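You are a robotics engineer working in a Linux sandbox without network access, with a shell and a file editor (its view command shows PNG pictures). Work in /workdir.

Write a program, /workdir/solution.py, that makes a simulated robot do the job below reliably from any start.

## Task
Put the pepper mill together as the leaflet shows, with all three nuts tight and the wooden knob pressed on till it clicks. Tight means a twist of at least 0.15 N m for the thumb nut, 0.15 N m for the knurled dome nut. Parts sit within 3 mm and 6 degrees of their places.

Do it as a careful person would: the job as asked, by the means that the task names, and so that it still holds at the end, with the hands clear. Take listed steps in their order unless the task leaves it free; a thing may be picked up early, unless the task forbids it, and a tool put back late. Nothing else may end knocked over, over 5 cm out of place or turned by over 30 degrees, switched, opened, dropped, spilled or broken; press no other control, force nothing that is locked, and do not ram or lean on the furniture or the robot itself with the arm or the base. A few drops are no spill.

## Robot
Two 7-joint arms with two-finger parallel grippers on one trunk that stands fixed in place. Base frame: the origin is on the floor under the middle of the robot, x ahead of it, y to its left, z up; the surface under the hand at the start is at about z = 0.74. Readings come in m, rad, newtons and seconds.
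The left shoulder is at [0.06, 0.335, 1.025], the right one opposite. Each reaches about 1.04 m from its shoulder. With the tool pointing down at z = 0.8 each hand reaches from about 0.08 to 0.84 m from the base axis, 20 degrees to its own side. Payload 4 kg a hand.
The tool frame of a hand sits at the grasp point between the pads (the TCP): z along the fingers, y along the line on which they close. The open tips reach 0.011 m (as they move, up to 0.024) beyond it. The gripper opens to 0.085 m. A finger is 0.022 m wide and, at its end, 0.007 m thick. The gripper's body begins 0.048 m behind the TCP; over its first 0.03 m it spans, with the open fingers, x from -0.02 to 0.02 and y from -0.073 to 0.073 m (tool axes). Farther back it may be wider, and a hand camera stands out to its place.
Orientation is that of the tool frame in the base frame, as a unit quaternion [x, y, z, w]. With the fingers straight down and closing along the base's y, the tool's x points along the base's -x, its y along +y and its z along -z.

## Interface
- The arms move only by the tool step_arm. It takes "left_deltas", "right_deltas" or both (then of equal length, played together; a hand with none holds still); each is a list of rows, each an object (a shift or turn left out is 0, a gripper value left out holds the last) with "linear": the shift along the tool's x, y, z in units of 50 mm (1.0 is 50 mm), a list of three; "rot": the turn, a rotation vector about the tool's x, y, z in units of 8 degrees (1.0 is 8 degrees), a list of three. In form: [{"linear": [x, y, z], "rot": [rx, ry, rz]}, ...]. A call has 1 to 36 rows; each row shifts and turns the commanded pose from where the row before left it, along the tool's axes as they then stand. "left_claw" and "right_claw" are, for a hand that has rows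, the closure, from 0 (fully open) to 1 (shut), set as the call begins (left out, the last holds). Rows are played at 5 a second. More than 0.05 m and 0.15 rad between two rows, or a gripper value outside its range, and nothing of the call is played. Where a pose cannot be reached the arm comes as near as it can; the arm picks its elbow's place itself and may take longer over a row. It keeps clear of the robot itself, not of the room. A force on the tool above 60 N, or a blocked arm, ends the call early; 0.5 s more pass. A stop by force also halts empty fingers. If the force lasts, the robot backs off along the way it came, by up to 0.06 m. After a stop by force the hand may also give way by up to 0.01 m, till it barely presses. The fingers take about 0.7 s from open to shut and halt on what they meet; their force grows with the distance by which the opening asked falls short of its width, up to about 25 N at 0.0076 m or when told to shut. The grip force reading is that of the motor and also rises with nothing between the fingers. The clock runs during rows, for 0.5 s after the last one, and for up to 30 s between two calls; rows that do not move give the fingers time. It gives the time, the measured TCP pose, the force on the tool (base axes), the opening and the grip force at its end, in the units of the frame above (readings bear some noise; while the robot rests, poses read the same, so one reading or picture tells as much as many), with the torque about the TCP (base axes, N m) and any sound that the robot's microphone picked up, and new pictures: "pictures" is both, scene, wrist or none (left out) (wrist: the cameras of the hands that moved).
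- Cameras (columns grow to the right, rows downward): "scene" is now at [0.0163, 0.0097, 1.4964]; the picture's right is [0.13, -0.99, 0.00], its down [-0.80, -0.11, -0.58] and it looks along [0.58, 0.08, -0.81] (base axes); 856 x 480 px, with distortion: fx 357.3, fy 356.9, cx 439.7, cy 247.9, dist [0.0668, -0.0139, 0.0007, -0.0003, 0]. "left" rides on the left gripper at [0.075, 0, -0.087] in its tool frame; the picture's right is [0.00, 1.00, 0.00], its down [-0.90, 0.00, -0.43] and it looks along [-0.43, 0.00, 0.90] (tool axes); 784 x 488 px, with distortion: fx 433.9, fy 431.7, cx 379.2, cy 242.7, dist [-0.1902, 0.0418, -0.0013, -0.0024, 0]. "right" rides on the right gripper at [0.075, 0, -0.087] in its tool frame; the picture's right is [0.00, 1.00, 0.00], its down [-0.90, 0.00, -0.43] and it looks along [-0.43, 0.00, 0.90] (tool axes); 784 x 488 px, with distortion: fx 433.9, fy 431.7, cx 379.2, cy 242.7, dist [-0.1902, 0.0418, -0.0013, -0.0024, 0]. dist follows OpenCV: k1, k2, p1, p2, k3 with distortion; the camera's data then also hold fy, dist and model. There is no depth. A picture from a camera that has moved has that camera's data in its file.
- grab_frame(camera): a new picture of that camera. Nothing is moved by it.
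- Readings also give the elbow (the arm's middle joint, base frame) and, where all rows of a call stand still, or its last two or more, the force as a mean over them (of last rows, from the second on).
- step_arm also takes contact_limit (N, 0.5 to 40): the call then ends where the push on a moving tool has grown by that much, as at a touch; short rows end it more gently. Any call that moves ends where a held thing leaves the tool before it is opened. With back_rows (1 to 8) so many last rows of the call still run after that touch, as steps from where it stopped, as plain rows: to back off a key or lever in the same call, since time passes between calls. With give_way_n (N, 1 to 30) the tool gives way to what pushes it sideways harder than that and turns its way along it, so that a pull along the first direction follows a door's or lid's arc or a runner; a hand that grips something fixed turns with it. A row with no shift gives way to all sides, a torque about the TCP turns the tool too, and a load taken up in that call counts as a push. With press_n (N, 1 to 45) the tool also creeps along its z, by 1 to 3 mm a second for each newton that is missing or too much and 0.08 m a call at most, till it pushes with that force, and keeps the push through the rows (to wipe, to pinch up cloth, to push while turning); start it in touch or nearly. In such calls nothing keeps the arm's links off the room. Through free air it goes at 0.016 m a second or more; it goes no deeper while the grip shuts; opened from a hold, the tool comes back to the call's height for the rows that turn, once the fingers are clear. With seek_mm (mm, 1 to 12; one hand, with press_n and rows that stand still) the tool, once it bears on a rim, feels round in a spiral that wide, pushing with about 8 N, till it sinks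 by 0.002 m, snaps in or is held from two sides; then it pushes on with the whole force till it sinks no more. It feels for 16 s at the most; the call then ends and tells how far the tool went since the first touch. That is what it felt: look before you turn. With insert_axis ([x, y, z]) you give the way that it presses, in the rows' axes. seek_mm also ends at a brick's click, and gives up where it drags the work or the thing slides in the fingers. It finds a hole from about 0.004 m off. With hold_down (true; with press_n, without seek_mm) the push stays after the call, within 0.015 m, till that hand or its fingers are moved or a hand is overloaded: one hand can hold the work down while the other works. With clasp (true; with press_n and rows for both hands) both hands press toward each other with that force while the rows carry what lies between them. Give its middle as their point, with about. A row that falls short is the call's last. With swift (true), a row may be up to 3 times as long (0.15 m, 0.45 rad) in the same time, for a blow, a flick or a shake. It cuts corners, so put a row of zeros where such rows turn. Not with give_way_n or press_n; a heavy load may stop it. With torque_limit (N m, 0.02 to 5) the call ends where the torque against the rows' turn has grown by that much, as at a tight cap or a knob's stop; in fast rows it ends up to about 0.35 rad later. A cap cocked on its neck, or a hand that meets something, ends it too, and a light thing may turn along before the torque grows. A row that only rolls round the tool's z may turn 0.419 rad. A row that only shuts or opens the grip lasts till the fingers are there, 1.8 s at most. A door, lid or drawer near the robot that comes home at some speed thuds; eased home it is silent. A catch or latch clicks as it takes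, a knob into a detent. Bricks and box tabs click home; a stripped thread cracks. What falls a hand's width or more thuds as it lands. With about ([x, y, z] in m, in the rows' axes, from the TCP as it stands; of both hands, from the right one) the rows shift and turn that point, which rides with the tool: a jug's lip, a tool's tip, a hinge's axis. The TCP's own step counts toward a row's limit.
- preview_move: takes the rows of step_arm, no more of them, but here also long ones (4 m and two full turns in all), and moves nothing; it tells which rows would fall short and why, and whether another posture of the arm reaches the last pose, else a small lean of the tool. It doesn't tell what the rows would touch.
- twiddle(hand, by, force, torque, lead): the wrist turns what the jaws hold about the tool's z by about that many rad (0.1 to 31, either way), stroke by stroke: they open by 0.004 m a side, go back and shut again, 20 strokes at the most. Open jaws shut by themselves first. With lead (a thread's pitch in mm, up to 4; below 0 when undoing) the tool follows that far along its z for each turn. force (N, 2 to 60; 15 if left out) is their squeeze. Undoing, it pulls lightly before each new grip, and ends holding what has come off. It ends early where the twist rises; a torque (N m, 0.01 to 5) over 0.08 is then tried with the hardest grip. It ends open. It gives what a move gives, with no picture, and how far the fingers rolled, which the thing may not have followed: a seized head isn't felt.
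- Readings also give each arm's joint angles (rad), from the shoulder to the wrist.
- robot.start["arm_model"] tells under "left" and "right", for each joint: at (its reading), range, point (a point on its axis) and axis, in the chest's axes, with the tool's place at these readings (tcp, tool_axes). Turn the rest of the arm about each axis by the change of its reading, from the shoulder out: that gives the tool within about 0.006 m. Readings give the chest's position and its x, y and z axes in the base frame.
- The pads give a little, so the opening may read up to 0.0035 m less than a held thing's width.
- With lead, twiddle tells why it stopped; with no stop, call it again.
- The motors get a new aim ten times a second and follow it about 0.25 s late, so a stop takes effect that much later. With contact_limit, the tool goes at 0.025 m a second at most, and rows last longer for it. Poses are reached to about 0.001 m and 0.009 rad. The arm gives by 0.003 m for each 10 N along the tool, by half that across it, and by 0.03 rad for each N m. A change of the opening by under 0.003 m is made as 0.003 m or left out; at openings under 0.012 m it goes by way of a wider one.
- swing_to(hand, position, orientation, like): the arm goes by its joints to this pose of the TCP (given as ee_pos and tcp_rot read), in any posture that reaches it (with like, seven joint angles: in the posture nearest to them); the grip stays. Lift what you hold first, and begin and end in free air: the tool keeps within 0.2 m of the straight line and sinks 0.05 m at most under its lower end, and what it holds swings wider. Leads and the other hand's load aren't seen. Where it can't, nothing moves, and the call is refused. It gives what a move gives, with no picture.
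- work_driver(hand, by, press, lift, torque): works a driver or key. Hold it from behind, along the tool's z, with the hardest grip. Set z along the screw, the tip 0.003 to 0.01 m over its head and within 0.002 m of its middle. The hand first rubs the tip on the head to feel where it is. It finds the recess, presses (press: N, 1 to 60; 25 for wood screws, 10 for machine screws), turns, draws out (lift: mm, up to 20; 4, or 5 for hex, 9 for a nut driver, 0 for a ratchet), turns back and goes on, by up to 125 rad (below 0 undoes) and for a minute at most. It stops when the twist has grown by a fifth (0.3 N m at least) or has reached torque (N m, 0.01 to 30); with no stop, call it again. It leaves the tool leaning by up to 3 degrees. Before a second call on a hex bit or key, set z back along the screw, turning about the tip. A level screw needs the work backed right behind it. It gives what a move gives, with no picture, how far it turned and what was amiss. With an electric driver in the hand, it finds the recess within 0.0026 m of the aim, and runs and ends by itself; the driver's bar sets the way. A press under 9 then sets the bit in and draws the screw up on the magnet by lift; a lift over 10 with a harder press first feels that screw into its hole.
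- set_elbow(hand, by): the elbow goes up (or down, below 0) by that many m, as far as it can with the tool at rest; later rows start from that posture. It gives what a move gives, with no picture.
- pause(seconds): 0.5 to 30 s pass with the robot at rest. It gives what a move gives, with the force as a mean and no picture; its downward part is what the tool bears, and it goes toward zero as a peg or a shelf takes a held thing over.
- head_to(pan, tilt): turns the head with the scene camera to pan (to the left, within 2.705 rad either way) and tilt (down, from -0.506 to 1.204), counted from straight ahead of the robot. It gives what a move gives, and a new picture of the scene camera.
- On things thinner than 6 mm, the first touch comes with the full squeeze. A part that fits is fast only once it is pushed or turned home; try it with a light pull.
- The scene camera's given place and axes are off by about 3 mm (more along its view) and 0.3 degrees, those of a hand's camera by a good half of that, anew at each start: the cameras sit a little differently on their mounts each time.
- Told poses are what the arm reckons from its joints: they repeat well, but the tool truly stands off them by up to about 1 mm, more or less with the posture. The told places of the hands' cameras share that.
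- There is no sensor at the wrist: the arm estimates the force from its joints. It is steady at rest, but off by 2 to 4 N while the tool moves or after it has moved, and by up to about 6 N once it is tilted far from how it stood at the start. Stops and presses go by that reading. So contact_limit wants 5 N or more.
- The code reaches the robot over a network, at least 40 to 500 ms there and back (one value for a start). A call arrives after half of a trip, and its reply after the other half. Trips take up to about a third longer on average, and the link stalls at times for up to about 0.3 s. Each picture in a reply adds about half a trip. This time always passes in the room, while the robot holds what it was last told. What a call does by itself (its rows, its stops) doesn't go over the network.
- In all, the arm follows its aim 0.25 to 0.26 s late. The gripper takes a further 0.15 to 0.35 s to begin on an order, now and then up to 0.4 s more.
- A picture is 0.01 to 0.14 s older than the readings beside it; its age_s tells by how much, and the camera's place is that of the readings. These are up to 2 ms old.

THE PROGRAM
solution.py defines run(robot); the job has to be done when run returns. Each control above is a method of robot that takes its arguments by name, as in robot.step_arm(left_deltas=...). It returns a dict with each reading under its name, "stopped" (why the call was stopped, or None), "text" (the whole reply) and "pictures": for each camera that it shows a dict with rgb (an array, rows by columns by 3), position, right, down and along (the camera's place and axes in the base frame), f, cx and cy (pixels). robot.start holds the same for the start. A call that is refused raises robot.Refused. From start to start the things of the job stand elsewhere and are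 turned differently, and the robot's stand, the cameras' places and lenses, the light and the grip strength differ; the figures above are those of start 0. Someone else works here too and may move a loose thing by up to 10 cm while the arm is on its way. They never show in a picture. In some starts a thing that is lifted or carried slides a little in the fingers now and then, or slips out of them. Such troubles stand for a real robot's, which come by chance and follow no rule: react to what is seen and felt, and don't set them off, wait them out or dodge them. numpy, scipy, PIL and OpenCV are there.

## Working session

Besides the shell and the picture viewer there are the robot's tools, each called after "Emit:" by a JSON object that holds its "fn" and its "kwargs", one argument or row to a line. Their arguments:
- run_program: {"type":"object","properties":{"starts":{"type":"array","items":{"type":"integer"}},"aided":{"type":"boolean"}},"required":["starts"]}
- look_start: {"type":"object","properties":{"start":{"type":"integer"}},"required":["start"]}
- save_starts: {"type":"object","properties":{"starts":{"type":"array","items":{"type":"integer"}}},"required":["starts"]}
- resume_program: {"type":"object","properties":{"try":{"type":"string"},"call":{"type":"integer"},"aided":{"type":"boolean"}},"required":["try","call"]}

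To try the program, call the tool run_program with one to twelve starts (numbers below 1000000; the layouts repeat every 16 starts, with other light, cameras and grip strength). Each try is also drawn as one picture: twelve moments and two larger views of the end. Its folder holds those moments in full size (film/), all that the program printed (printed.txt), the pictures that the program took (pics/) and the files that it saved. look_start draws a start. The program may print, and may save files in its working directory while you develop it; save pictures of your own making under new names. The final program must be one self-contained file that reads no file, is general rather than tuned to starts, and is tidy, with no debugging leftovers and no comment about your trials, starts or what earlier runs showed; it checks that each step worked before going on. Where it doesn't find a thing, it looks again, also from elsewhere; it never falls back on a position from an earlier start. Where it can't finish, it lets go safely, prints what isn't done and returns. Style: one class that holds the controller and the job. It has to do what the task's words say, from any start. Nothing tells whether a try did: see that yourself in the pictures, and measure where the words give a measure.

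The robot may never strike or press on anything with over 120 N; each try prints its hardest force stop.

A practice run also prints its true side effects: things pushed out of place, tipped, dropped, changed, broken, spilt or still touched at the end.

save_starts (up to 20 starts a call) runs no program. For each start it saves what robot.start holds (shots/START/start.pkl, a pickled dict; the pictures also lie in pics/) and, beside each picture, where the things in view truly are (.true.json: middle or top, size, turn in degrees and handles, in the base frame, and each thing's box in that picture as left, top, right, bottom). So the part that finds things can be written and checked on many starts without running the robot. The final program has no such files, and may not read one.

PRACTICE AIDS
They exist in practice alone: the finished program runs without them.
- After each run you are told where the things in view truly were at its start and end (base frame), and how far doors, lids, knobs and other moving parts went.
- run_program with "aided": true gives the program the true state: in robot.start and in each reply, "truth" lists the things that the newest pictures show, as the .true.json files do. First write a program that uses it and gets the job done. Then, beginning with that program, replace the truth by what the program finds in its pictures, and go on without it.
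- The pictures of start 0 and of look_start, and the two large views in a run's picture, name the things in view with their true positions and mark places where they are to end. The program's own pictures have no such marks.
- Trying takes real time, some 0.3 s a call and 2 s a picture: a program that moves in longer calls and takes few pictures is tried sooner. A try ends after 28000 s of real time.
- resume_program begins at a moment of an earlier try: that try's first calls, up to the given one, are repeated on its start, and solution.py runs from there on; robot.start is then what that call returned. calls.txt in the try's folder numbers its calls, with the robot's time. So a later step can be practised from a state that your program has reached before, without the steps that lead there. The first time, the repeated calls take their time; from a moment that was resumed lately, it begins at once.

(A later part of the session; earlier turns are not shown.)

Emit:
{"fn": "run_program", "kwargs": {
  "starts": [38,39,43,45,52,56,57,58,62,49,50,63],
  "aided": true
}}

```text
start 38: the program ran to its end; ended at 531 s after 230 calls; force stops 0; side effects: none; picture: runs/017_start38/film.png
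truly, at the start (base frame, m): pepper mill case middle [0.589, -0.067, 0.807], turned -87.0 degrees; mill drawer middle [0.515, 0.377, 0.763], turned -171.0 degrees; square outer burr middle [0.526, 0.149, 0.763], turned -89.0 degrees; mill shaft middle [0.712, 0.171, 0.803], turned -82.0 degrees; cone burr middle [0.662, 0.293, 0.769], turned 92.0 degrees; copper hopper middle [0.81, 0.291, 0.76], turned 91.0 degrees; mill bridge middle [0.737, -0.348, 0.76], turned -90.0 degrees; brass bush middle [0.744, -0.191, 0.748], turned 163.0 degrees; steel collar middle [0.625, -0.35, 0.752], turned -90.0 degrees; mill crank middle [0.685, -0.342, 0.769], turned -90.0 degrees; thumb nut middle [0.813, -0.321, 0.747], turned -6.0 degrees; thumb nut middle [0.627, -0.271, 0.755], turned 162.0 degrees; knurled dome nut middle [0.519, -0.173, 0.749], turned -137.0 degrees; wooden crank knob middle [0.503, -0.234, 0.757], turned -48.0 degrees; ribbed white board middle [0.645, -0.35, 0.75], turned -90.0 degrees; large white board middle [0.616, 0.249, 0.759], turned -82.0 degrees
truly, at the end (base frame, m): pepper mill case middle [0.646, -0.112, 0.807], turned -59.0 degrees; mill drawer middle [0.515, 0.377, 0.763], turned -170.0 degrees; square outer burr middle [0.528, 0.147, 0.763], turned -87.0 degrees; mill shaft middle [0.712, 0.171, 0.803], turned -82.0 degrees; cone burr middle [0.662, 0.293, 0.769], turned 92.0 degrees; mill bridge middle [0.737, -0.348, 0.76], turned -90.0 degrees; brass bush middle [0.744, -0.191, 0.748], turned 163.0 degrees; steel collar middle [0.625, -0.35, 0.752], turned -90.0 degrees; mill crank middle [0.685, -0.342, 0.769], turned -90.0 degrees; thumb nut middle [0.813, -0.321, 0.747], turned -6.0 degrees; thumb nut middle [0.627, -0.271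, 0.755], turned 162.0 degrees; knurled dome nut middle [0.479, 0.001, 0.749], turned 143.0 degrees; wooden crank knob middle [0.48, -0.08, 0.757], turned -173.0 degrees; white cake box right side middle [0.468, 0.6, 0.741], turned to -0.0 degrees (shut 90.0, open 0.0); white cake box right back ear middle [0.573, 0.6, 0.741], turned to 0.0 degrees (shut 90.0, open 0.0); large white board middle [0.616, 0.249, 0.759], turned -82.0 degrees
truly, parts that move: white cake box right front ear turns from 90 (shut) to 0 (open) degrees: -0 at the start, -0 to -0 on the way, -0 at the end; white cake box right side turns from 90 (shut) to 0 (open) degrees: -0 at the start, -0 to -0 on the way, -0 at the end; white cake box right back ear turns from 90 (shut) to 0 (open) degrees: 0 at the start, 0 to 0 on the way, 0 at the end; white cake box right lid wing turns from 90 (shut) to 0 (open) degrees: 0 at the start, 0 to 0 on the way, 0 at the end; white cake box front wall turns from 90 (shut) to 0 (open) degrees: -0 at the start, -0 to -0 on the way, -0 at the end
35 TROUBLE drawer the case is no longer where it was
95 TROUBLE drawer the drawer did not go in
151 TROUBLE drawer the drawer did not go in
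155 TROUBLE drawer an arm fell short of its goal
158 TROUBLE drawer an arm fell short of its goal
209 TROUBLE drawer an arm fell short of its goal
218 TROUBLE drawer an arm fell short of its goal
227 TROUBLE drawer an arm fell short of its goal
Not done: drawer, outer burr, shaft, cone burr, hopper, bridge, left thumb nut, right thumb nut, bush, collar, crank, dome nut, knob (an arm fell short of its goal).
wall 1606 cpu 214 calls 230 done 0

start 39: the program ran to its end; ended at 2031 s after 654 calls; force stops 0; side effects: none; picture: runs/017_start39/film.png
truly, at the start (base frame, m): pepper mill case middle [0.583, 0.017, 0.807], turned -57.0 degrees; mill drawer middle [0.452, 0.414, 0.763], turned 55.0 degrees; square outer burr middle [0.462, 0.265, 0.76], turned -160.0 degrees; mill shaft middle [0.68, 0.26, 0.803], turned -90.0 degrees; cone burr middle [0.688, 0.213, 0.764], turned 118.0 degrees; copper hopper middle [0.684, 0.388, 0.768], turned -151.0 degrees; mill bridge middle [0.687, -0.248, 0.76], turned -90.0 degrees; brass bush middle [0.611, -0.327, 0.756], turned 46.0 degrees; steel collar middle [0.575, -0.25, 0.752], turned -90.0 degrees; mill crank middle [0.635, -0.242, 0.769], turned -90.0 degrees; thumb nut middle [0.506, -0.324, 0.755], turned 16.0 degrees; thumb nut middle [0.356, -0.261, 0.747], turned 25.0 degrees; knurled dome nut middle [0.539, -0.368, 0.757], turned 21.0 degrees; wooden crank knob middle [0.413, -0.025, 0.757], turned 22.0 degrees; ribbed white board middle [0.595, -0.25, 0.75], turned -90.0 degrees; folded orange t-shirt middle [0.555, -0.524, 0.771], turned -89.0 degrees
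truly, at the end (base frame, m): pepper mill case middle [0.582, 0.021, 0.807], turned -59.0 degrees; mill drawer middle [0.567, 0.012, 0.765], turned -59.0 degrees; square outer burr middle [0.578, 0.018, 0.813], turned -58.0 degrees; mill shaft middle [0.578, 0.018, 0.845], turned 115.0 degrees; cone burr middle [0.578, 0.018, 0.825], turned 132.0 degrees; copper hopper middle [0.578, 0.018, 0.835], turned 136.0 degrees; mill bridge middle [0.578, 0.019, 0.859], turned -59.0 degrees; brass bush middle [0.578, 0.018, 0.863], turned 97.0 degrees; steel collar middle [0.578, 0.018, 0.876], turned -140.0 degrees; mill crank middle [0.598, -0.014, 0.893], turned -58.0 degrees; thumb nut middle [0.552, 0.061, 0.87], turned -44.0 degrees; thumb nut middle [0.604, -0.024, 0.87], turned -111.0 degrees; knurled dome nut middle [0.578, 0.017, 0.898], turned -13.0 degrees; wooden crank knob middle [0.619, -0.048, 0.905], turned 173.0 degrees; folded orange t-shirt middle [0.555, -0.524, 0.771], turned -89.0 degrees; white cake box right front ear middle [0.311, 0.7, 0.741], turned to -0.0 degrees (shut 90.0, open 0.0)
truly, parts that move: white cake box right front ear turns from 90 (shut) to 0 (open) degrees: -0 at the start, -0 to -0 on the way, -0 at the end; white cake box right side turns from 90 (shut) to 0 (open) degrees: -0 at the start, -0 to -0 on the way, -0 at the end; white cake box right back ear turns from 90 (shut) to 0 (open) degrees: 0 at the start, 0 to 0 on the way, 0 at the end; white cake box right lid wing turns from 90 (shut) to 0 (open) degrees: 0 at the start, 0 to 0 on the way, 0 at the end
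238 TROUBLE bridge the bridge is no longer where it was
558 TROUBLE dome nut stopped in row 12 (right hand): the held thing left the tool; the commanded pose is now the measured one
wall 4931 cpu 460 calls 654 done 13

start 43: the program ran to its end; ended at 302 s after 120 calls; force stops 0; side effects: none; picture: runs/017_start43/film.png
truly, at the start (base frame, m): pepper mill case middle [0.614, -0.041, 0.807], turned -104.0 degrees; mill drawer middle [0.5, 0.314, 0.764], turned -18.0 degrees; square outer burr middle [0.854, 0.253, 0.755], turned 44.0 degrees; mill shaft middle [0.712, 0.146, 0.803], turned -91.0 degrees; cone burr middle [0.639, 0.19, 0.769], turned -85.0 degrees; copper hopper middle [0.659, 0.333, 0.768], turned -129.0 degrees; mill bridge middle [0.737, -0.348, 0.76], turned -90.0 degrees; brass bush middle [0.508, -0.162, 0.748], turned -161.0 degrees; steel collar middle [0.625, -0.35, 0.752], turned -90.0 degrees; mill crank middle [0.685, -0.342, 0.769], turned -90.0 degrees; thumb nut middle [0.42, 0.007, 0.747], turned 162.0 degrees; thumb nut middle [0.422, -0.079, 0.747], turned 86.0 degrees; knurled dome nut middle [0.578, -0.328, 0.757], turned 166.0 degrees; wooden crank knob middle [0.542, -0.21, 0.752], turned 31.0 degrees; ribbed white board middle [0.645, -0.35, 0.75], turned -90.0 degrees; large white board middle [0.629, 0.238, 0.759], turned -91.0 degrees
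truly, at the end (base frame, m): pepper mill case middle [0.614, -0.041, 0.807], turned -104.0 degrees; mill drawer middle [0.545, -0.023, 0.764], turned -104.0 degrees; square outer burr middle [0.854, 0.253, 0.755], turned 44.0 degrees; mill shaft middle [0.712, 0.146, 0.803], turned -91.0 degrees; cone burr middle [0.639, 0.19, 0.769], turned -85.0 degrees; copper hopper middle [0.659, 0.333, 0.768], turned -129.0 degrees; mill bridge middle [0.737, -0.348, 0.76], turned -90.0 degrees; brass bush middle [0.508, -0.162, 0.748], turned -161.0 degrees; steel collar middle [0.625, -0.35, 0.752], turned -90.0 degrees; mill crank middle [0.685, -0.342, 0.769], turned -90.0 degrees; thumb nut middle [0.361, 0.001, 0.747], turned 59.0 degrees; thumb nut middle [0.422, -0.079, 0.747], turned 86.0 degrees; knurled dome nut middle [0.578, -0.328, 0.757], turned 166.0 degrees; wooden crank knob middle [0.542, -0.21, 0.752], turned 31.0 degrees; white cake box right front ear middle [0.361, 0.6, 0.741], turned to -0.0 degrees (shut 90.0, open 0.0); white cake box right side middle [0.468, 0.6, 0.741], turned to -0.0 degrees (shut 90.0, open 0.0)
truly, parts that move: white cake box right front ear turns from 90 (shut) to 0 (open) degrees: -0 at the start, -0 to -0 on the way, -0 at the end; white cake box right side turns from 90 (shut) to 0 (open) degrees: -0 at the start, -0 to -0 on the way, -0 at the end; white cake box right back ear turns from 90 (shut) to 0 (open) degrees: 0 at the start, 0 to 0 on the way, 0 at the end
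82 TROUBLE drawer an arm fell short of its goal
87 TROUBLE drawer an arm fell short of its goal
92 TROUBLE drawer an arm fell short of its goal
97 TROUBLE drawer an arm fell short of its goal
102 TROUBLE drawer an arm fell short of its goal
107 TROUBLE drawer an arm fell short of its goal
112 TROUBLE drawer an arm fell short of its goal
117 TROUBLE drawer an arm fell short of its goal
Not done: drawer, outer burr, shaft, cone burr, hopper, bridge, left thumb nut, right thumb nut, bush, collar, crank, dome nut, knob (an arm fell short of its goal).
wall 1035 cpu 136 calls 120 done 0

start 45: the program ran to its end; ended at 883 s after 330 calls; force stops 0; side effects: none; picture: runs/017_start45/film.png
truly, at the start (base frame, m): pepper mill case middle [0.541, -0.034, 0.807], turned -104.0 degrees; mill drawer middle [0.453, 0.36, 0.765], turned 119.0 degrees; square outer burr middle [0.624, 0.436, 0.763], turned -105.0 degrees; mill shaft middle [0.657, 0.257, 0.803], turned -87.0 degrees; cone burr middle [0.596, 0.227, 0.769], turned -137.0 degrees; copper hopper middle [0.378, 0.189, 0.76], turned -127.0 degrees; mill bridge middle [0.687, -0.298, 0.76], turned -90.0 degrees; brass bush middle [0.376, -0.418, 0.748], turned -23.0 degrees; steel collar middle [0.575, -0.3, 0.752], turned -90.0 degrees; mill crank middle [0.635, -0.292, 0.769], turned -90.0 degrees; thumb nut middle [0.484, -0.358, 0.755], turned -53.0 degrees; thumb nut middle [0.483, -0.215, 0.755], turned -145.0 degrees; knurled dome nut middle [0.762, -0.316, 0.749], turned 41.0 degrees; wooden crank knob middle [0.562, -0.38, 0.765], turned 25.0 degrees; ribbed white board middle [0.595, -0.3, 0.75], turned -90.0 degrees; folded orange t-shirt middle [0.555, -0.574, 0.771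], turned -89.0 degrees
truly, at the end (base frame, m): pepper mill case middle [0.541, -0.034, 0.807], turned -104.0 degrees; mill drawer middle [0.525, -0.029, 0.765], turned -104.0 degrees; square outer burr middle [0.536, -0.033, 0.813], turned 76.0 degrees; mill shaft middle [0.568, 0.046, 0.787], turned -97.0 degrees; cone burr middle [0.596, 0.227, 0.769], turned -137.0 degrees; copper hopper middle [0.378, 0.189, 0.76], turned -127.0 degrees; mill bridge middle [0.36, -0.24, 0.744], turned -120.0 degrees; brass bush middle [0.376, -0.418, 0.748], turned -23.0 degrees; steel collar middle [0.575, -0.3, 0.752], turned -90.0 degrees; mill crank middle [0.36, 0.36, 0.753], turned 120.0 degrees; thumb nut middle [0.484, -0.358, 0.755], turned -53.0 degrees; thumb nut middle [0.483, -0.215, 0.755], turned -145.0 degrees; knurled dome nut middle [0.401, -0.318, 0.749], turned -67.0 degrees; wooden crank knob middle [0.519, -0.297, 0.765], turned 22.0 degrees; white cake box right side middle [0.418, 0.649, 0.741], turned to -0.0 degrees (shut 90.0, open 0.0); folded orange t-shirt middle [0.555, -0.574, 0.771], turned -89.0 degrees
truly, parts that move: white cake box right side turns from 90 (shut) to 0 (open) degrees: -0 at the start, -0 to -0 on the way, -0 at the end; white cake box right back ear turns from 90 (shut) to 0 (open) degrees: 0 at the start, 0 to 0 on the way, 0 at the end; white cake box right front ear turns from 90 (shut) to 0 (open) degrees: -0 at the start, -0 to -0 on the way, -0 at the end; white cake box right lid wing turns from 90 (shut) to 0 (open) degrees: 0 at the start, 0 to 0 on the way, 0 at the end
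116 TROUBLE shaft stopped in row 13 (left hand): the held thing left the tool; the commanded pose is now the measured one
242 TROUBLE shaft the fingers met something on their way to the shaft
262 TROUBLE shaft the knob is no longer where it was
299 TROUBLE shaft there is no room to set the shaft down
306 TROUBLE shaft there is no room to set the shaft down
313 TROUBLE shaft there is no room to set the shaft down
320 TROUBLE shaft there is no room to set the shaft down
327 TROUBLE shaft there is no room to set the shaft down
Not done: shaft, cone burr, hopper, bridge, left thumb nut, right thumb nut, bush, collar, crank, dome nut, knob (there is no room to set the shaft down).
wall 2163 cpu 402 calls 330 done 2

start 52: the program ran to its end; ended at 1815 s after 518 calls; force stops 0; side effects: none; picture: runs/017_start52/film.png
truly, at the start (base frame, m): pepper mill case middle [0.571, 0.066, 0.807], turned -89.0 degrees; mill drawer middle [0.474, 0.458, 0.765], turned 68.0 degrees; square outer burr middle [0.446, 0.332, 0.761], turned -167.0 degrees; mill shaft middle [0.662, 0.327, 0.803], turned -84.0 degrees; cone burr middle [0.614, 0.529, 0.769], turned 161.0 degrees; copper hopper middle [0.79, 0.418, 0.76], turned 35.0 degrees; mill bridge middle [0.687, -0.198, 0.76], turned -90.0 degrees; brass bush middle [0.742, -0.222, 0.748], turned 19.0 degrees; steel collar middle [0.575, -0.2, 0.752], turned -90.0 degrees; mill crank middle [0.635, -0.192, 0.769], turned -90.0 degrees; thumb nut middle [0.407, 0.187, 0.747], turned 170.0 degrees; thumb nut middle [0.619, -0.288, 0.755], turned 172.0 degrees; knurled dome nut middle [0.497, -0.3, 0.757], turned -125.0 degrees; wooden crank knob middle [0.691, -0.314, 0.765], turned 178.0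 degrees; mill leaflet middle [0.847, 0.076, 0.873], turned -93.0 degrees; large white board middle [0.568, 0.407, 0.759], turned -84.0 degrees
truly, at the end (base frame, m): pepper mill case middle [0.572, 0.066, 0.807], turned -88.0 degrees; mill drawer middle [0.551, 0.065, 0.765], turned -88.0 degrees; square outer burr middle [0.567, 0.066, 0.813], turned -178.0 degrees; cone burr middle [0.567, 0.065, 0.825], turned -3.0 degrees; copper hopper middle [0.568, 0.065, 0.835], turned -143.0 degrees; mill bridge middle [0.567, 0.066, 0.859], turned -88.0 degrees; brass bush middle [0.567, 0.065, 0.863], turned -70.0 degrees; steel collar middle [0.568, 0.064, 0.876], turned -178.0 degrees; mill crank middle [0.569, 0.026, 0.893], turned -88.0 degrees; thumb nut middle [0.568, 0.016, 0.87], turned -159.0 degrees; thumb nut middle [0.566, 0.116, 0.87], turned -57.0 degrees; knurled dome nut middle [0.568, 0.064, 0.898], turned 137.0 degrees; wooden crank knob middle [0.57, -0.014, 0.904], turned -152.0 degrees; folded orange t-shirt middle [0.555, -0.474, 0.771], turned -89.0 degrees; folded grey t-shirt middle [0.565, -0.47, 0.75], turned -91.0 degrees; large white board middle [0.568, 0.407, 0.759], turned -84.0 degrees
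truly, parts that move: white cake box right back ear turns from 90 (shut) to 0 (open) degrees: 0 at the start, 0 to 0 on the way, 0 at the end; white cake box right side turns from 90 (shut) to 0 (open) degrees: -0 at the start, -0 to -0 on the way, -0 at the end; white cake box right front ear turns from 90 (shut) to 0 (open) degrees: -0 at the start, -0 to -0 on the way, -0 at the end; white cake box right lid wing turns from 90 (shut) to 0 (open) degrees: 0 at the start, 0 to 0 on the way, 0 at the end
wall 4637 cpu 341 calls 518 done 13

start 56: the program ran to its end; ended at 1760 s after 531 calls; force stops 0; side effects: none; picture: runs/017_start56/film.png
truly, at the start (base frame, m): pepper mill case middle [0.671, 0.061, 0.807], turned -90.0 degrees; mill drawer middle [0.632, 0.373, 0.765], turned -87.0 degrees; square outer burr middle [0.767, 0.493, 0.755], turned 83.0 degrees; mill shaft middle [0.767, 0.231, 0.803], turned -87.0 degrees; cone burr middle [0.603, 0.255, 0.769], turned 130.0 degrees; copper hopper middle [0.766, 0.396, 0.768], turned -140.0 degrees; mill bridge middle [0.787, -0.248, 0.76], turned -90.0 degrees; brass bush middle [0.547, -0.269, 0.748], turned 168.0 degrees; steel collar middle [0.675, -0.25, 0.752], turned -90.0 degrees; mill crank middle [0.735, -0.242, 0.769], turned -90.0 degrees; thumb nut middle [0.623, -0.323, 0.755], turned -15.0 degrees; thumb nut middle [0.762, -0.085, 0.747], turned 150.0 degrees; knurled dome nut middle [0.446, -0.228, 0.749], turned 144.0 degrees; wooden crank knob middle [0.481, -0.367, 0.757], turned 33.0 degrees; ribbed white board middle [0.695, -0.25, 0.75], turned -90.0 degrees; folded orange t-shirt middle [0.655, -0.524, 0.771], turned -89.0 degrees
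truly, at the end (base frame, m): pepper mill case middle [0.672, 0.061, 0.807], turned -90.0 degrees; mill drawer middle [0.655, 0.062, 0.765], turned -90.0 degrees; square outer burr middle [0.667, 0.061, 0.813], turned -1.0 degrees; cone burr middle [0.667, 0.062, 0.825], turned -156.0 degrees; copper hopper middle [0.666, 0.061, 0.835], turned -107.0 degrees; mill bridge middle [0.667, 0.062, 0.859], turned -91.0 degrees; brass bush middle [0.667, 0.061, 0.863], turned 71.0 degrees; steel collar middle [0.667, 0.061, 0.876], turned -99.0 degrees; mill crank middle [0.667, 0.023, 0.893], turned -90.0 degrees; thumb nut middle [0.667, 0.112, 0.87], turned 137.0 degrees; thumb nut middle [0.666, 0.012, 0.87], turned 177.0 degrees; knurled dome nut middle [0.667, 0.061, 0.898], turned -24.0 degrees; wooden crank knob middle [0.667, -0.017, 0.905], turned -73.0 degrees; white cake box right front ear middle [0.411, 0.7, 0.741], turned to -0.0 degrees (shut 90.0, open 0.0); white cake box right side middle [0.518, 0.7, 0.741], turned to -0.0 degrees (shut 90.0, open 0.0); folded orange t-shirt middle [0.655, -0.524, 0.771], turned -89.0 degrees
truly, parts that move: white cake box right front ear turns from 90 (shut) to 0 (open) degrees: -0 at the start, -0 to -0 on the way, -0 at the end; white cake box right back ear turns from 90 (shut) to 0 (open) degrees: 0 at the start, 0 to 0 on the way, 0 at the end; white cake box right lid wing turns from 90 (shut) to 0 (open) degrees: 0 at the start, 0 to 0 on the way, 0 at the end; white cake box right side turns from 90 (shut) to 0 (open) degrees: -0 at the start, -0 to -0 on the way, -0 at the end
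wall 4608 cpu 336 calls 531 done 13

start 57: the program ran to its end; ended at 1882 s after 576 calls; force stops 0; side effects: none; picture: runs/017_start57/film.png
truly, at the start (base frame, m): pepper mill case middle [0.578, 0.022, 0.807], turned -92.0 degrees; mill drawer middle [0.652, 0.454, 0.765], turned -99.0 degrees; square outer burr middle [0.504, 0.314, 0.76], turned -12.0 degrees; mill shaft middle [0.718, 0.236, 0.803], turned -93.0 degrees; cone burr middle [0.496, 0.165, 0.761], turned -28.0 degrees; copper hopper middle [0.713, 0.336, 0.768], turned -93.0 degrees; mill bridge middle [0.73, -0.307, 0.76], turned -93.0 degrees; brass bush middle [0.564, -0.299, 0.756], turned 127.0 degrees; steel collar middle [0.618, -0.303, 0.752], turned -93.0 degrees; mill crank middle [0.678, -0.299, 0.769], turned -93.0 degrees; thumb nut middle [0.713, -0.075, 0.747], turned 61.0 degrees; thumb nut middle [0.618, -0.103, 0.747], turned 131.0 degrees; knurled dome nut middle [0.554, -0.43, 0.754], turned -97.0 degrees; wooden crank knob middle [0.744, -0.41, 0.765], turned 92.0 degrees; ribbed white board middle [0.638, -0.304, 0.75], turned -93.0 degrees; folded orange t-shirt middle [0.605, -0.574, 0.771], turned -89.0 degrees
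truly, at the end (base frame, m): pepper mill case middle [0.579, 0.022, 0.807], turned -92.0 degrees; mill drawer middle [0.562, 0.022, 0.765], turned -91.0 degrees; square outer burr middle [0.574, 0.021, 0.813], turned 88.0 degrees; cone burr middle [0.574, 0.022, 0.825], turned -135.0 degrees; copper hopper middle [0.575, 0.022, 0.835], turned -123.0 degrees; mill bridge middle [0.574, 0.022, 0.859], turned -91.0 degrees; brass bush middle [0.575, 0.022, 0.863], turned 161.0 degrees; steel collar middle [0.575, 0.022, 0.876], turned 178.0 degrees; mill crank middle [0.574, -0.016, 0.893], turned -92.0 degrees; thumb nut middle [0.575, 0.072, 0.87], turned 2.0 degrees; thumb nut middle [0.573, -0.028, 0.87], turned 67.0 degrees; knurled dome nut middle [0.575, 0.021, 0.898], turned -137.0 degrees; wooden crank knob middle [0.572, -0.056, 0.905], turned 149.0 degrees; white cake box right front ear middle [0.361, 0.65, 0.741], turned to -0.0 degrees (shut 90.0, open 0.0); white cake box right side middle [0.468, 0.65, 0.741], turned to -0.0 degrees (shut 90.0, open 0.0); folded orange t-shirt middle [0.605, -0.574, 0.771], turned -89.0 degrees
truly, parts that move: white cake box right front ear turns from 90 (shut) to 0 (open) degrees: -0 at the start, -0 to -0 on the way, -0 at the end; white cake box right side turns from 90 (shut) to 0 (open) degrees: -0 at the start, -0 to -0 on the way, -0 at the end; white cake box right back ear turns from 90 (shut) to 0 (open) degrees: 0 at the start, 0 to 0 on the way, 0 at the end; white cake box right lid wing turns from 90 (shut) to 0 (open) degrees: 0 at the start, 0 to 0 on the way, 0 at the end
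420 TROUBLE crank the fingers did not get the dome
wall 4772 cpu 447 calls 576 done 13

start 58: the program ran to its end; ended at 2840 s after 473 calls; force stops 0; side effects: none; picture: runs/017_start58/film.png
truly, at the start (base frame, m): pepper mill case middle [0.582, 0.116, 0.807], turned -90.0 degrees; mill drawer middle [0.493, 0.417, 0.765], turned 114.0 degrees; square outer burr middle [0.677, 0.355, 0.763], turned 60.0 degrees; mill shaft middle [0.692, 0.307, 0.803], turned -97.0 degrees; cone burr middle [0.674, 0.263, 0.765], turned 51.0 degrees; copper hopper middle [0.804, 0.427, 0.76], turned 113.0 degrees; mill bridge middle [0.737, -0.198, 0.76], turned -90.0 degrees; brass bush middle [0.666, -0.269, 0.756], turned -26.0 degrees; steel collar middle [0.625, -0.2, 0.752], turned -90.0 degrees; mill crank middle [0.685, -0.192, 0.769], turned -90.0 degrees; thumb nut middle [0.806, -0.153, 0.747], turned -151.0 degrees; thumb nut middle [0.686, -0.032, 0.747], turned 139.0 degrees; knurled dome nut middle [0.661, -0.096, 0.757], turned 13.0 degrees; wooden crank knob middle [0.497, -0.003, 0.757], turned -11.0 degrees; ribbed white board middle [0.645, -0.2, 0.75], turned -90.0 degrees; large white board middle [0.618, 0.406, 0.759], turned -97.0 degrees
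truly, at the end (base frame, m): pepper mill case middle [0.584, 0.115, 0.807], turned -89.0 degrees; mill drawer middle [0.568, 0.115, 0.765], turned -89.0 degrees; square outer burr middle [0.579, 0.115, 0.813], turned -89.0 degrees; mill shaft middle [0.579, 0.115, 0.845], turned -96.0 degrees; cone burr middle [0.579, 0.115, 0.825], turned -100.0 degrees; copper hopper middle [0.578, 0.113, 0.835], turned 82.0 degrees; mill bridge middle [0.579, 0.115, 0.859], turned -89.0 degrees; brass bush middle [0.666, -0.269, 0.756], turned -26.0 degrees; steel collar middle [0.625, -0.2, 0.752], turned -90.0 degrees; mill crank middle [0.685, -0.192, 0.769], turned -90.0 degrees; thumb nut middle [0.578, 0.165, 0.87], turned -156.0 degrees; thumb nut middle [0.579, 0.065, 0.87], turned -18.0 degrees; knurled dome nut middle [0.661, -0.096, 0.757], turned 13.0 degrees; wooden crank knob middle [0.497, -0.003, 0.757], turned -11.0 degrees; mill leaflet middle [0.885, 0.107, 0.873], turned -89.0 degrees; ribbed white board middle [0.645, -0.2, 0.75], turned -90.0 degrees
truly, parts that move: white cake box right side turns from 90 (shut) to 0 (open) degrees: -0 at the start, -0 to -0 on the way, -0 at the end; white cake box right front ear turns from 90 (shut) to 0 (open) degrees: -0 at the start, -0 to -0 on the way, -0 at the end; white cake box right lid wing turns from 90 (shut) to 0 (open) degrees: 0 at the start, 0 to 0 on the way, 0 at the end
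32 TROUBLE drawer stopped in row 14 (left hand): the held thing left the tool; the commanded pose is now the measured one
265 TROUBLE left thumb nut the nut slipped out of the fingers
333 TROUBLE right thumb nut the nut slipped out of the fingers
390 TROUBLE right thumb nut the right thumb nut is not tight
417 TROUBLE right thumb nut the right thumb nut is not tight
445 TROUBLE right thumb nut the right thumb nut is not tight
473 TROUBLE right thumb nut the right thumb nut is not tight
time limit
wall 9617 cpu 291 calls 473 done 7

start 62: the program ran to its end; ended at 1773 s after 615 calls; force stops 0; side effects: none; picture: runs/017_start62/film.png
truly, at the start (base frame, m): pepper mill case middle [0.518, 0.112, 0.807], turned -81.0 degrees; mill drawer middle [0.568, 0.534, 0.764], turned -2.0 degrees; square outer burr middle [0.575, 0.292, 0.763], turned -160.0 degrees; mill shaft middle [0.68, 0.31, 0.803], turned -90.0 degrees; cone burr middle [0.413, 0.321, 0.761], turned -158.0 degrees; copper hopper middle [0.767, 0.451, 0.76], turned 88.0 degrees; mill bridge middle [0.674, -0.204, 0.76], turned -87.0 degrees; brass bush middle [0.559, -0.081, 0.75], turned -7.0 degrees; steel collar middle [0.562, -0.213, 0.752], turned -87.0 degrees; mill crank middle [0.622, -0.202, 0.769], turned -87.0 degrees; thumb nut middle [0.644, 0.183, 0.747], turned -29.0 degrees; thumb nut middle [0.529, -0.326, 0.755], turned 146.0 degrees; knurled dome nut middle [0.497, -0.039, 0.749], turned -17.0 degrees; wooden crank knob middle [0.47, -0.252, 0.765], turned -116.0 degrees; ribbed white board middle [0.582, -0.211, 0.75], turned -87.0 degrees; large white board middle [0.595, 0.4, 0.759], turned -90.0 degrees
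truly, at the end (base frame, m): pepper mill case middle [0.523, 0.111, 0.807], turned -83.0 degrees; mill drawer middle [0.507, 0.109, 0.765], turned -83.0 degrees; square outer burr middle [0.519, 0.11, 0.813], turned 7.0 degrees; mill shaft middle [0.518, 0.11, 0.845], turned -90.0 degrees; cone burr middle [0.518, 0.111, 0.825], turned 15.0 degrees; copper hopper middle [0.519, 0.11, 0.835], turned -119.0 degrees; mill bridge middle [0.518, 0.111, 0.859], turned -83.0 degrees; brass bush middle [0.518, 0.11, 0.863], turned 7.0 degrees; steel collar middle [0.518, 0.11, 0.876], turned -148.0 degrees; mill crank middle [0.522, 0.072, 0.893], turned -83.0 degrees; thumb nut middle [0.512, 0.16, 0.87], turned 64.0 degrees; thumb nut middle [0.524, 0.061, 0.87], turned 120.0 degrees; knurled dome nut middle [0.518, 0.11, 0.898], turned 97.0 degrees; wooden crank knob middle [0.527, 0.033, 0.905], turned -125.0 degrees; folded orange t-shirt middle [0.555, -0.474, 0.771], turned -89.0 degrees; folded grey t-shirt middle [0.565, -0.47, 0.75], turned -91.0 degrees
truly, parts that move: white cake box right back ear turns from 90 (shut) to 0 (open) degrees: 0 at the start, 0 to 0 on the way, 0 at the end; white cake box right lid wing turns from 90 (shut) to 0 (open) degrees: 0 at the start, 0 to 0 on the way, 0 at the end; white cake box right front ear turns from 90 (shut) to 0 (open) degrees: -0 at the start, -0 to -0 on the way, -0 at the end
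125 TROUBLE shaft the shaft slipped out of the fingers
556 TROUBLE dome nut the dome nut is not tight
wall 4809 cpu 368 calls 615 done 13

start 49: the program ran to its end; ended at 479 s after 186 calls; force stops 0; side effects: none; picture: runs/017_start49/film.png
truly, at the start (base frame, m): pepper mill case middle [0.557, -0.027, 0.807], turned -66.0 degrees; mill drawer middle [0.48, 0.335, 0.765], turned -20.0 degrees; square outer burr middle [0.506, 0.123, 0.762], turned 54.0 degrees; mill shaft middle [0.68, 0.16, 0.803], turned -90.0 degrees; cone burr middle [0.327, 0.122, 0.761], turned -122.0 degrees; copper hopper middle [0.717, 0.345, 0.766], turned 169.0 degrees; mill bridge middle [0.687, -0.348, 0.76], turned -90.0 degrees; brass bush middle [0.644, -0.176, 0.748], turned -133.0 degrees; steel collar middle [0.575, -0.35, 0.752], turned -90.0 degrees; mill crank middle [0.635, -0.342, 0.769], turned -90.0 degrees; thumb nut middle [0.396, -0.2, 0.747], turned -70.0 degrees; thumb nut middle [0.536, -0.263, 0.755], turned 33.0 degrees; knurled dome nut middle [0.752, -0.382, 0.749], turned 103.0 degrees; wooden crank knob middle [0.484, -0.415, 0.765], turned -130.0 degrees; ribbed white board middle [0.595, -0.35, 0.75], turned -90.0 degrees; folded orange t-shirt middle [0.555, -0.625, 0.771], turned -89.0 degrees
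truly, at the end (base frame, m): pepper mill case middle [0.559, -0.027, 0.807], turned -67.0 degrees; mill drawer middle [0.542, -0.035, 0.765], turned -67.0 degrees; square outer burr middle [0.554, -0.029, 0.813], turned -67.0 degrees; mill shaft middle [0.678, 0.16, 0.803], turned -90.0 degrees; cone burr middle [0.327, 0.122, 0.761], turned -122.0 degrees; copper hopper middle [0.717, 0.345, 0.766], turned 169.0 degrees; mill bridge middle [0.687, -0.348, 0.76], turned -90.0 degrees; brass bush middle [0.644, -0.176, 0.748], turned -133.0 degrees; steel collar middle [0.575, -0.35, 0.752], turned -90.0 degrees; mill crank middle [0.635, -0.342, 0.769], turned -90.0 degrees; thumb nut middle [0.396, -0.2, 0.747], turned -70.0 degrees; thumb nut middle [0.536, -0.263, 0.755], turned 33.0 degrees; knurled dome nut middle [0.752, -0.382, 0.749], turned 103.0 degrees; wooden crank knob middle [0.484, -0.415, 0.765], turned -130.0 degrees; white cake box right front ear middle [0.311, 0.599, 0.741], turned to -0.0 degrees (shut 90.0, open 0.0); white cake box right side middle [0.418, 0.599, 0.741], turned to -0.0 degrees (shut 90.0, open 0.0)
truly, parts that move: white cake box right side turns from 90 (shut) to 0 (open) degrees: -0 at the start, -0 to -0 on the way, -0 at the end; white cake box right front ear turns from 90 (shut) to 0 (open) degrees: -0 at the start, -0 to -0 on the way, -0 at the end; white cake box right back ear turns from 90 (shut) to 0 (open) degrees: 0 at the start, 0 to 0 on the way, 0 at the end; white cake box right lid wing turns from 90 (shut) to 0 (open) degrees: 0 at the start, 0 to 0 on the way, 0 at the end
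118 TROUBLE shaft an arm fell short of its goal
121 TROUBLE shaft an arm fell short of its goal
124 TROUBLE shaft an arm fell short of its goal
146 TROUBLE shaft an arm fell short of its goal
149 TROUBLE shaft an arm fell short of its goal
152 TROUBLE shaft an arm fell short of its goal
174 TROUBLE shaft an arm fell short of its goal
177 TROUBLE shaft an arm fell short of its goal
Not done: shaft, cone burr, hopper, bridge, left thumb nut, right thumb nut, bush, collar, crank, dome nut, knob (an arm fell short of its goal).
wall 1343 cpu 156 calls 186 done 2

start 50: the program ran to its end; ended at 1702 s after 592 calls; force stops 0; side effects: none; picture: runs/017_start50/film.png
truly, at the start (base frame, m): pepper mill case middle [0.576, 0.025, 0.807], turned -85.0 degrees; mill drawer middle [0.523, 0.461, 0.763], turned -169.0 degrees; square outer burr middle [0.464, 0.15, 0.755], turned -147.0 degrees; mill shaft middle [0.677, 0.232, 0.803], turned -90.0 degrees; cone burr middle [0.638, 0.316, 0.769], turned -61.0 degrees; copper hopper middle [0.864, 0.29, 0.76], turned -5.0 degrees; mill bridge middle [0.687, -0.298, 0.76], turned -90.0 degrees; brass bush middle [0.638, -0.209, 0.756], turned 123.0 degrees; steel collar middle [0.575, -0.3, 0.752], turned -90.0 degrees; mill crank middle [0.635, -0.292, 0.769], turned -90.0 degrees; thumb nut middle [0.526, -0.412, 0.755], turned -146.0 degrees; thumb nut middle [0.358, -0.26, 0.747], turned -21.0 degrees; knurled dome nut middle [0.615, -0.418, 0.757], turned 90.0 degrees; wooden crank knob middle [0.567, -0.218, 0.765], turned 100.0 degrees; ribbed white board middle [0.595, -0.3, 0.75], turned -90.0 degrees; large white board middle [0.592, 0.322, 0.759], turned -90.0 degrees
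truly, at the end (base frame, m): pepper mill case middle [0.576, 0.026, 0.807], turned -85.0 degrees; mill drawer middle [0.56, 0.025, 0.765], turned -85.0 degrees; square outer burr middle [0.571, 0.026, 0.813], turned 4.0 degrees; mill shaft middle [0.571, 0.025, 0.845], turned -94.0 degrees; cone burr middle [0.571, 0.025, 0.825], turned 154.0 degrees; copper hopper middle [0.57, 0.026, 0.835], turned 0.0 degrees; mill bridge middle [0.571, 0.026, 0.859], turned -85.0 degrees; brass bush middle [0.571, 0.025, 0.863], turned 149.0 degrees; steel collar middle [0.571, 0.025, 0.876], turned -160.0 degrees; mill crank middle [0.574, -0.014, 0.893], turned -86.0 degrees; thumb nut middle [0.575, -0.024, 0.87], turned -157.0 degrees; thumb nut middle [0.567, 0.076, 0.87], turned -157.0 degrees; knurled dome nut middle [0.571, 0.024, 0.898], turned 94.0 degrees; wooden crank knob middle [0.576, -0.053, 0.904], turned 134.0 degrees; white cake box right front ear middle [0.311, 0.65, 0.741], turned to -0.0 degrees (shut 90.0, open 0.0); white cake box right side middle [0.418, 0.649, 0.741], turned to -0.0 degrees (shut 90.0, open 0.0)
truly, parts that move: white cake box right side turns from 90 (shut) to 0 (open) degrees: -0 at the start, -0 to -0 on the way, -0 at the end; white cake box right back ear turns from 90 (shut) to 0 (open) degrees: 0 at the start, 0 to 0 on the way, 0 at the end; white cake box right lid wing turns from 90 (shut) to 0 (open) degrees: 0 at the start, 0 to 0 on the way, 0 at the end; white cake box right front ear turns from 90 (shut) to 0 (open) degrees: -0 at the start, -0 to -0 on the way, -0 at the end
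wall 4640 cpu 354 calls 592 done 13

start 63: the program ran to its end; ended at 760 s after 292 calls; force stops 0; side effects: none; picture: runs/017_start63/film.png
truly, at the start (base frame, m): pepper mill case middle [0.583, 0.067, 0.807], turned -93.0 degrees; mill drawer middle [0.527, 0.474, 0.765], turned 87.0 degrees; square outer burr middle [0.553, 0.329, 0.763], turned 57.0 degrees; mill shaft middle [0.703, 0.285, 0.803], turned -88.0 degrees; cone burr middle [0.715, 0.206, 0.761], turned -111.0 degrees; copper hopper middle [0.893, 0.377, 0.76], turned 143.0 degrees; mill bridge middle [0.737, -0.248, 0.76], turned -90.0 degrees; brass bush middle [0.612, -0.192, 0.756], turned 54.0 degrees; steel collar middle [0.625, -0.25, 0.752], turned -90.0 degrees; mill crank middle [0.685, -0.242, 0.769], turned -90.0 degrees; thumb nut middle [0.579, -0.069, 0.747], turned 108.0 degrees; thumb nut middle [0.709, -0.157, 0.755], turned -73.0 degrees; knurled dome nut middle [0.639, -0.379, 0.754], turned -155.0 degrees; wooden crank knob middle [0.796, -0.247, 0.757], turned 172.0 degrees; large white board middle [0.614, 0.372, 0.759], turned -88.0 degrees; folded orange t-shirt middle [0.605, -0.525, 0.771], turned -89.0 degrees
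truly, at the end (base frame, m): pepper mill case middle [0.586, 0.067, 0.807], turned -93.0 degrees; mill drawer middle [0.57, 0.067, 0.765], turned -93.0 degrees; square outer burr middle [0.58, 0.067, 0.813], turned -93.0 degrees; mill shaft middle [0.351, 0.5, 0.795], turned -54.0 degrees; cone burr middle [0.715, 0.206, 0.761], turned -111.0 degrees; copper hopper middle [0.893, 0.377, 0.76], turned 143.0 degrees; mill bridge middle [0.737, -0.248, 0.76], turned -90.0 degrees; brass bush middle [0.612, -0.192, 0.756], turned 54.0 degrees; steel collar middle [0.625, -0.25, 0.752], turned -90.0 degrees; mill crank middle [0.685, -0.242, 0.769], turned -90.0 degrees; thumb nut middle [0.579, -0.069, 0.747], turned 108.0 degrees; thumb nut middle [0.709, -0.157, 0.755], turned -73.0 degrees; knurled dome nut middle [0.639, -0.379, 0.754], turned -155.0 degrees; wooden crank knob middle [0.796, -0.247, 0.757], turned 172.0 degrees; white cake box right front ear middle [0.361, 0.699, 0.741], turned to -0.0 degrees (shut 90.0, open 0.0); folded orange t-shirt middle [0.605, -0.525, 0.771], turned -89.0 degrees
truly, parts that move: white cake box right front ear turns from 90 (shut) to 0 (open) degrees: -0 at the start, -0 to -0 on the way, -0 at the end; white cake box right side turns from 90 (shut) to 0 (open) degrees: -0 at the start, -0 to -0 on the way, -0 at the end; white cake box right back ear turns from 90 (shut) to 0 (open) degrees: 0 at the start, 0 to 0 on the way, 0 at the end
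85 TROUBLE drawer the drawer did not go in
204 TROUBLE shaft the shaft slipped out of the fingers
239 TROUBLE shaft no grip on the shaft is within reach
254 TROUBLE shaft no grip on the shaft is within reach
261 TROUBLE shaft no grip on the shaft is within reach
268 TROUBLE shaft no grip on the shaft is within reach
275 TROUBLE shaft no grip on the shaft is within reach
282 TROUBLE shaft no grip on the shaft is within reach
289 TROUBLE shaft no grip on the shaft is within reach
Not done: shaft, cone burr, hopper, bridge, left thumb nut, right thumb nut, bush, collar, crank, dome nut, knob (no grip on the shaft is within reach).
wall 1970 cpu 322 calls 292 done 2
```

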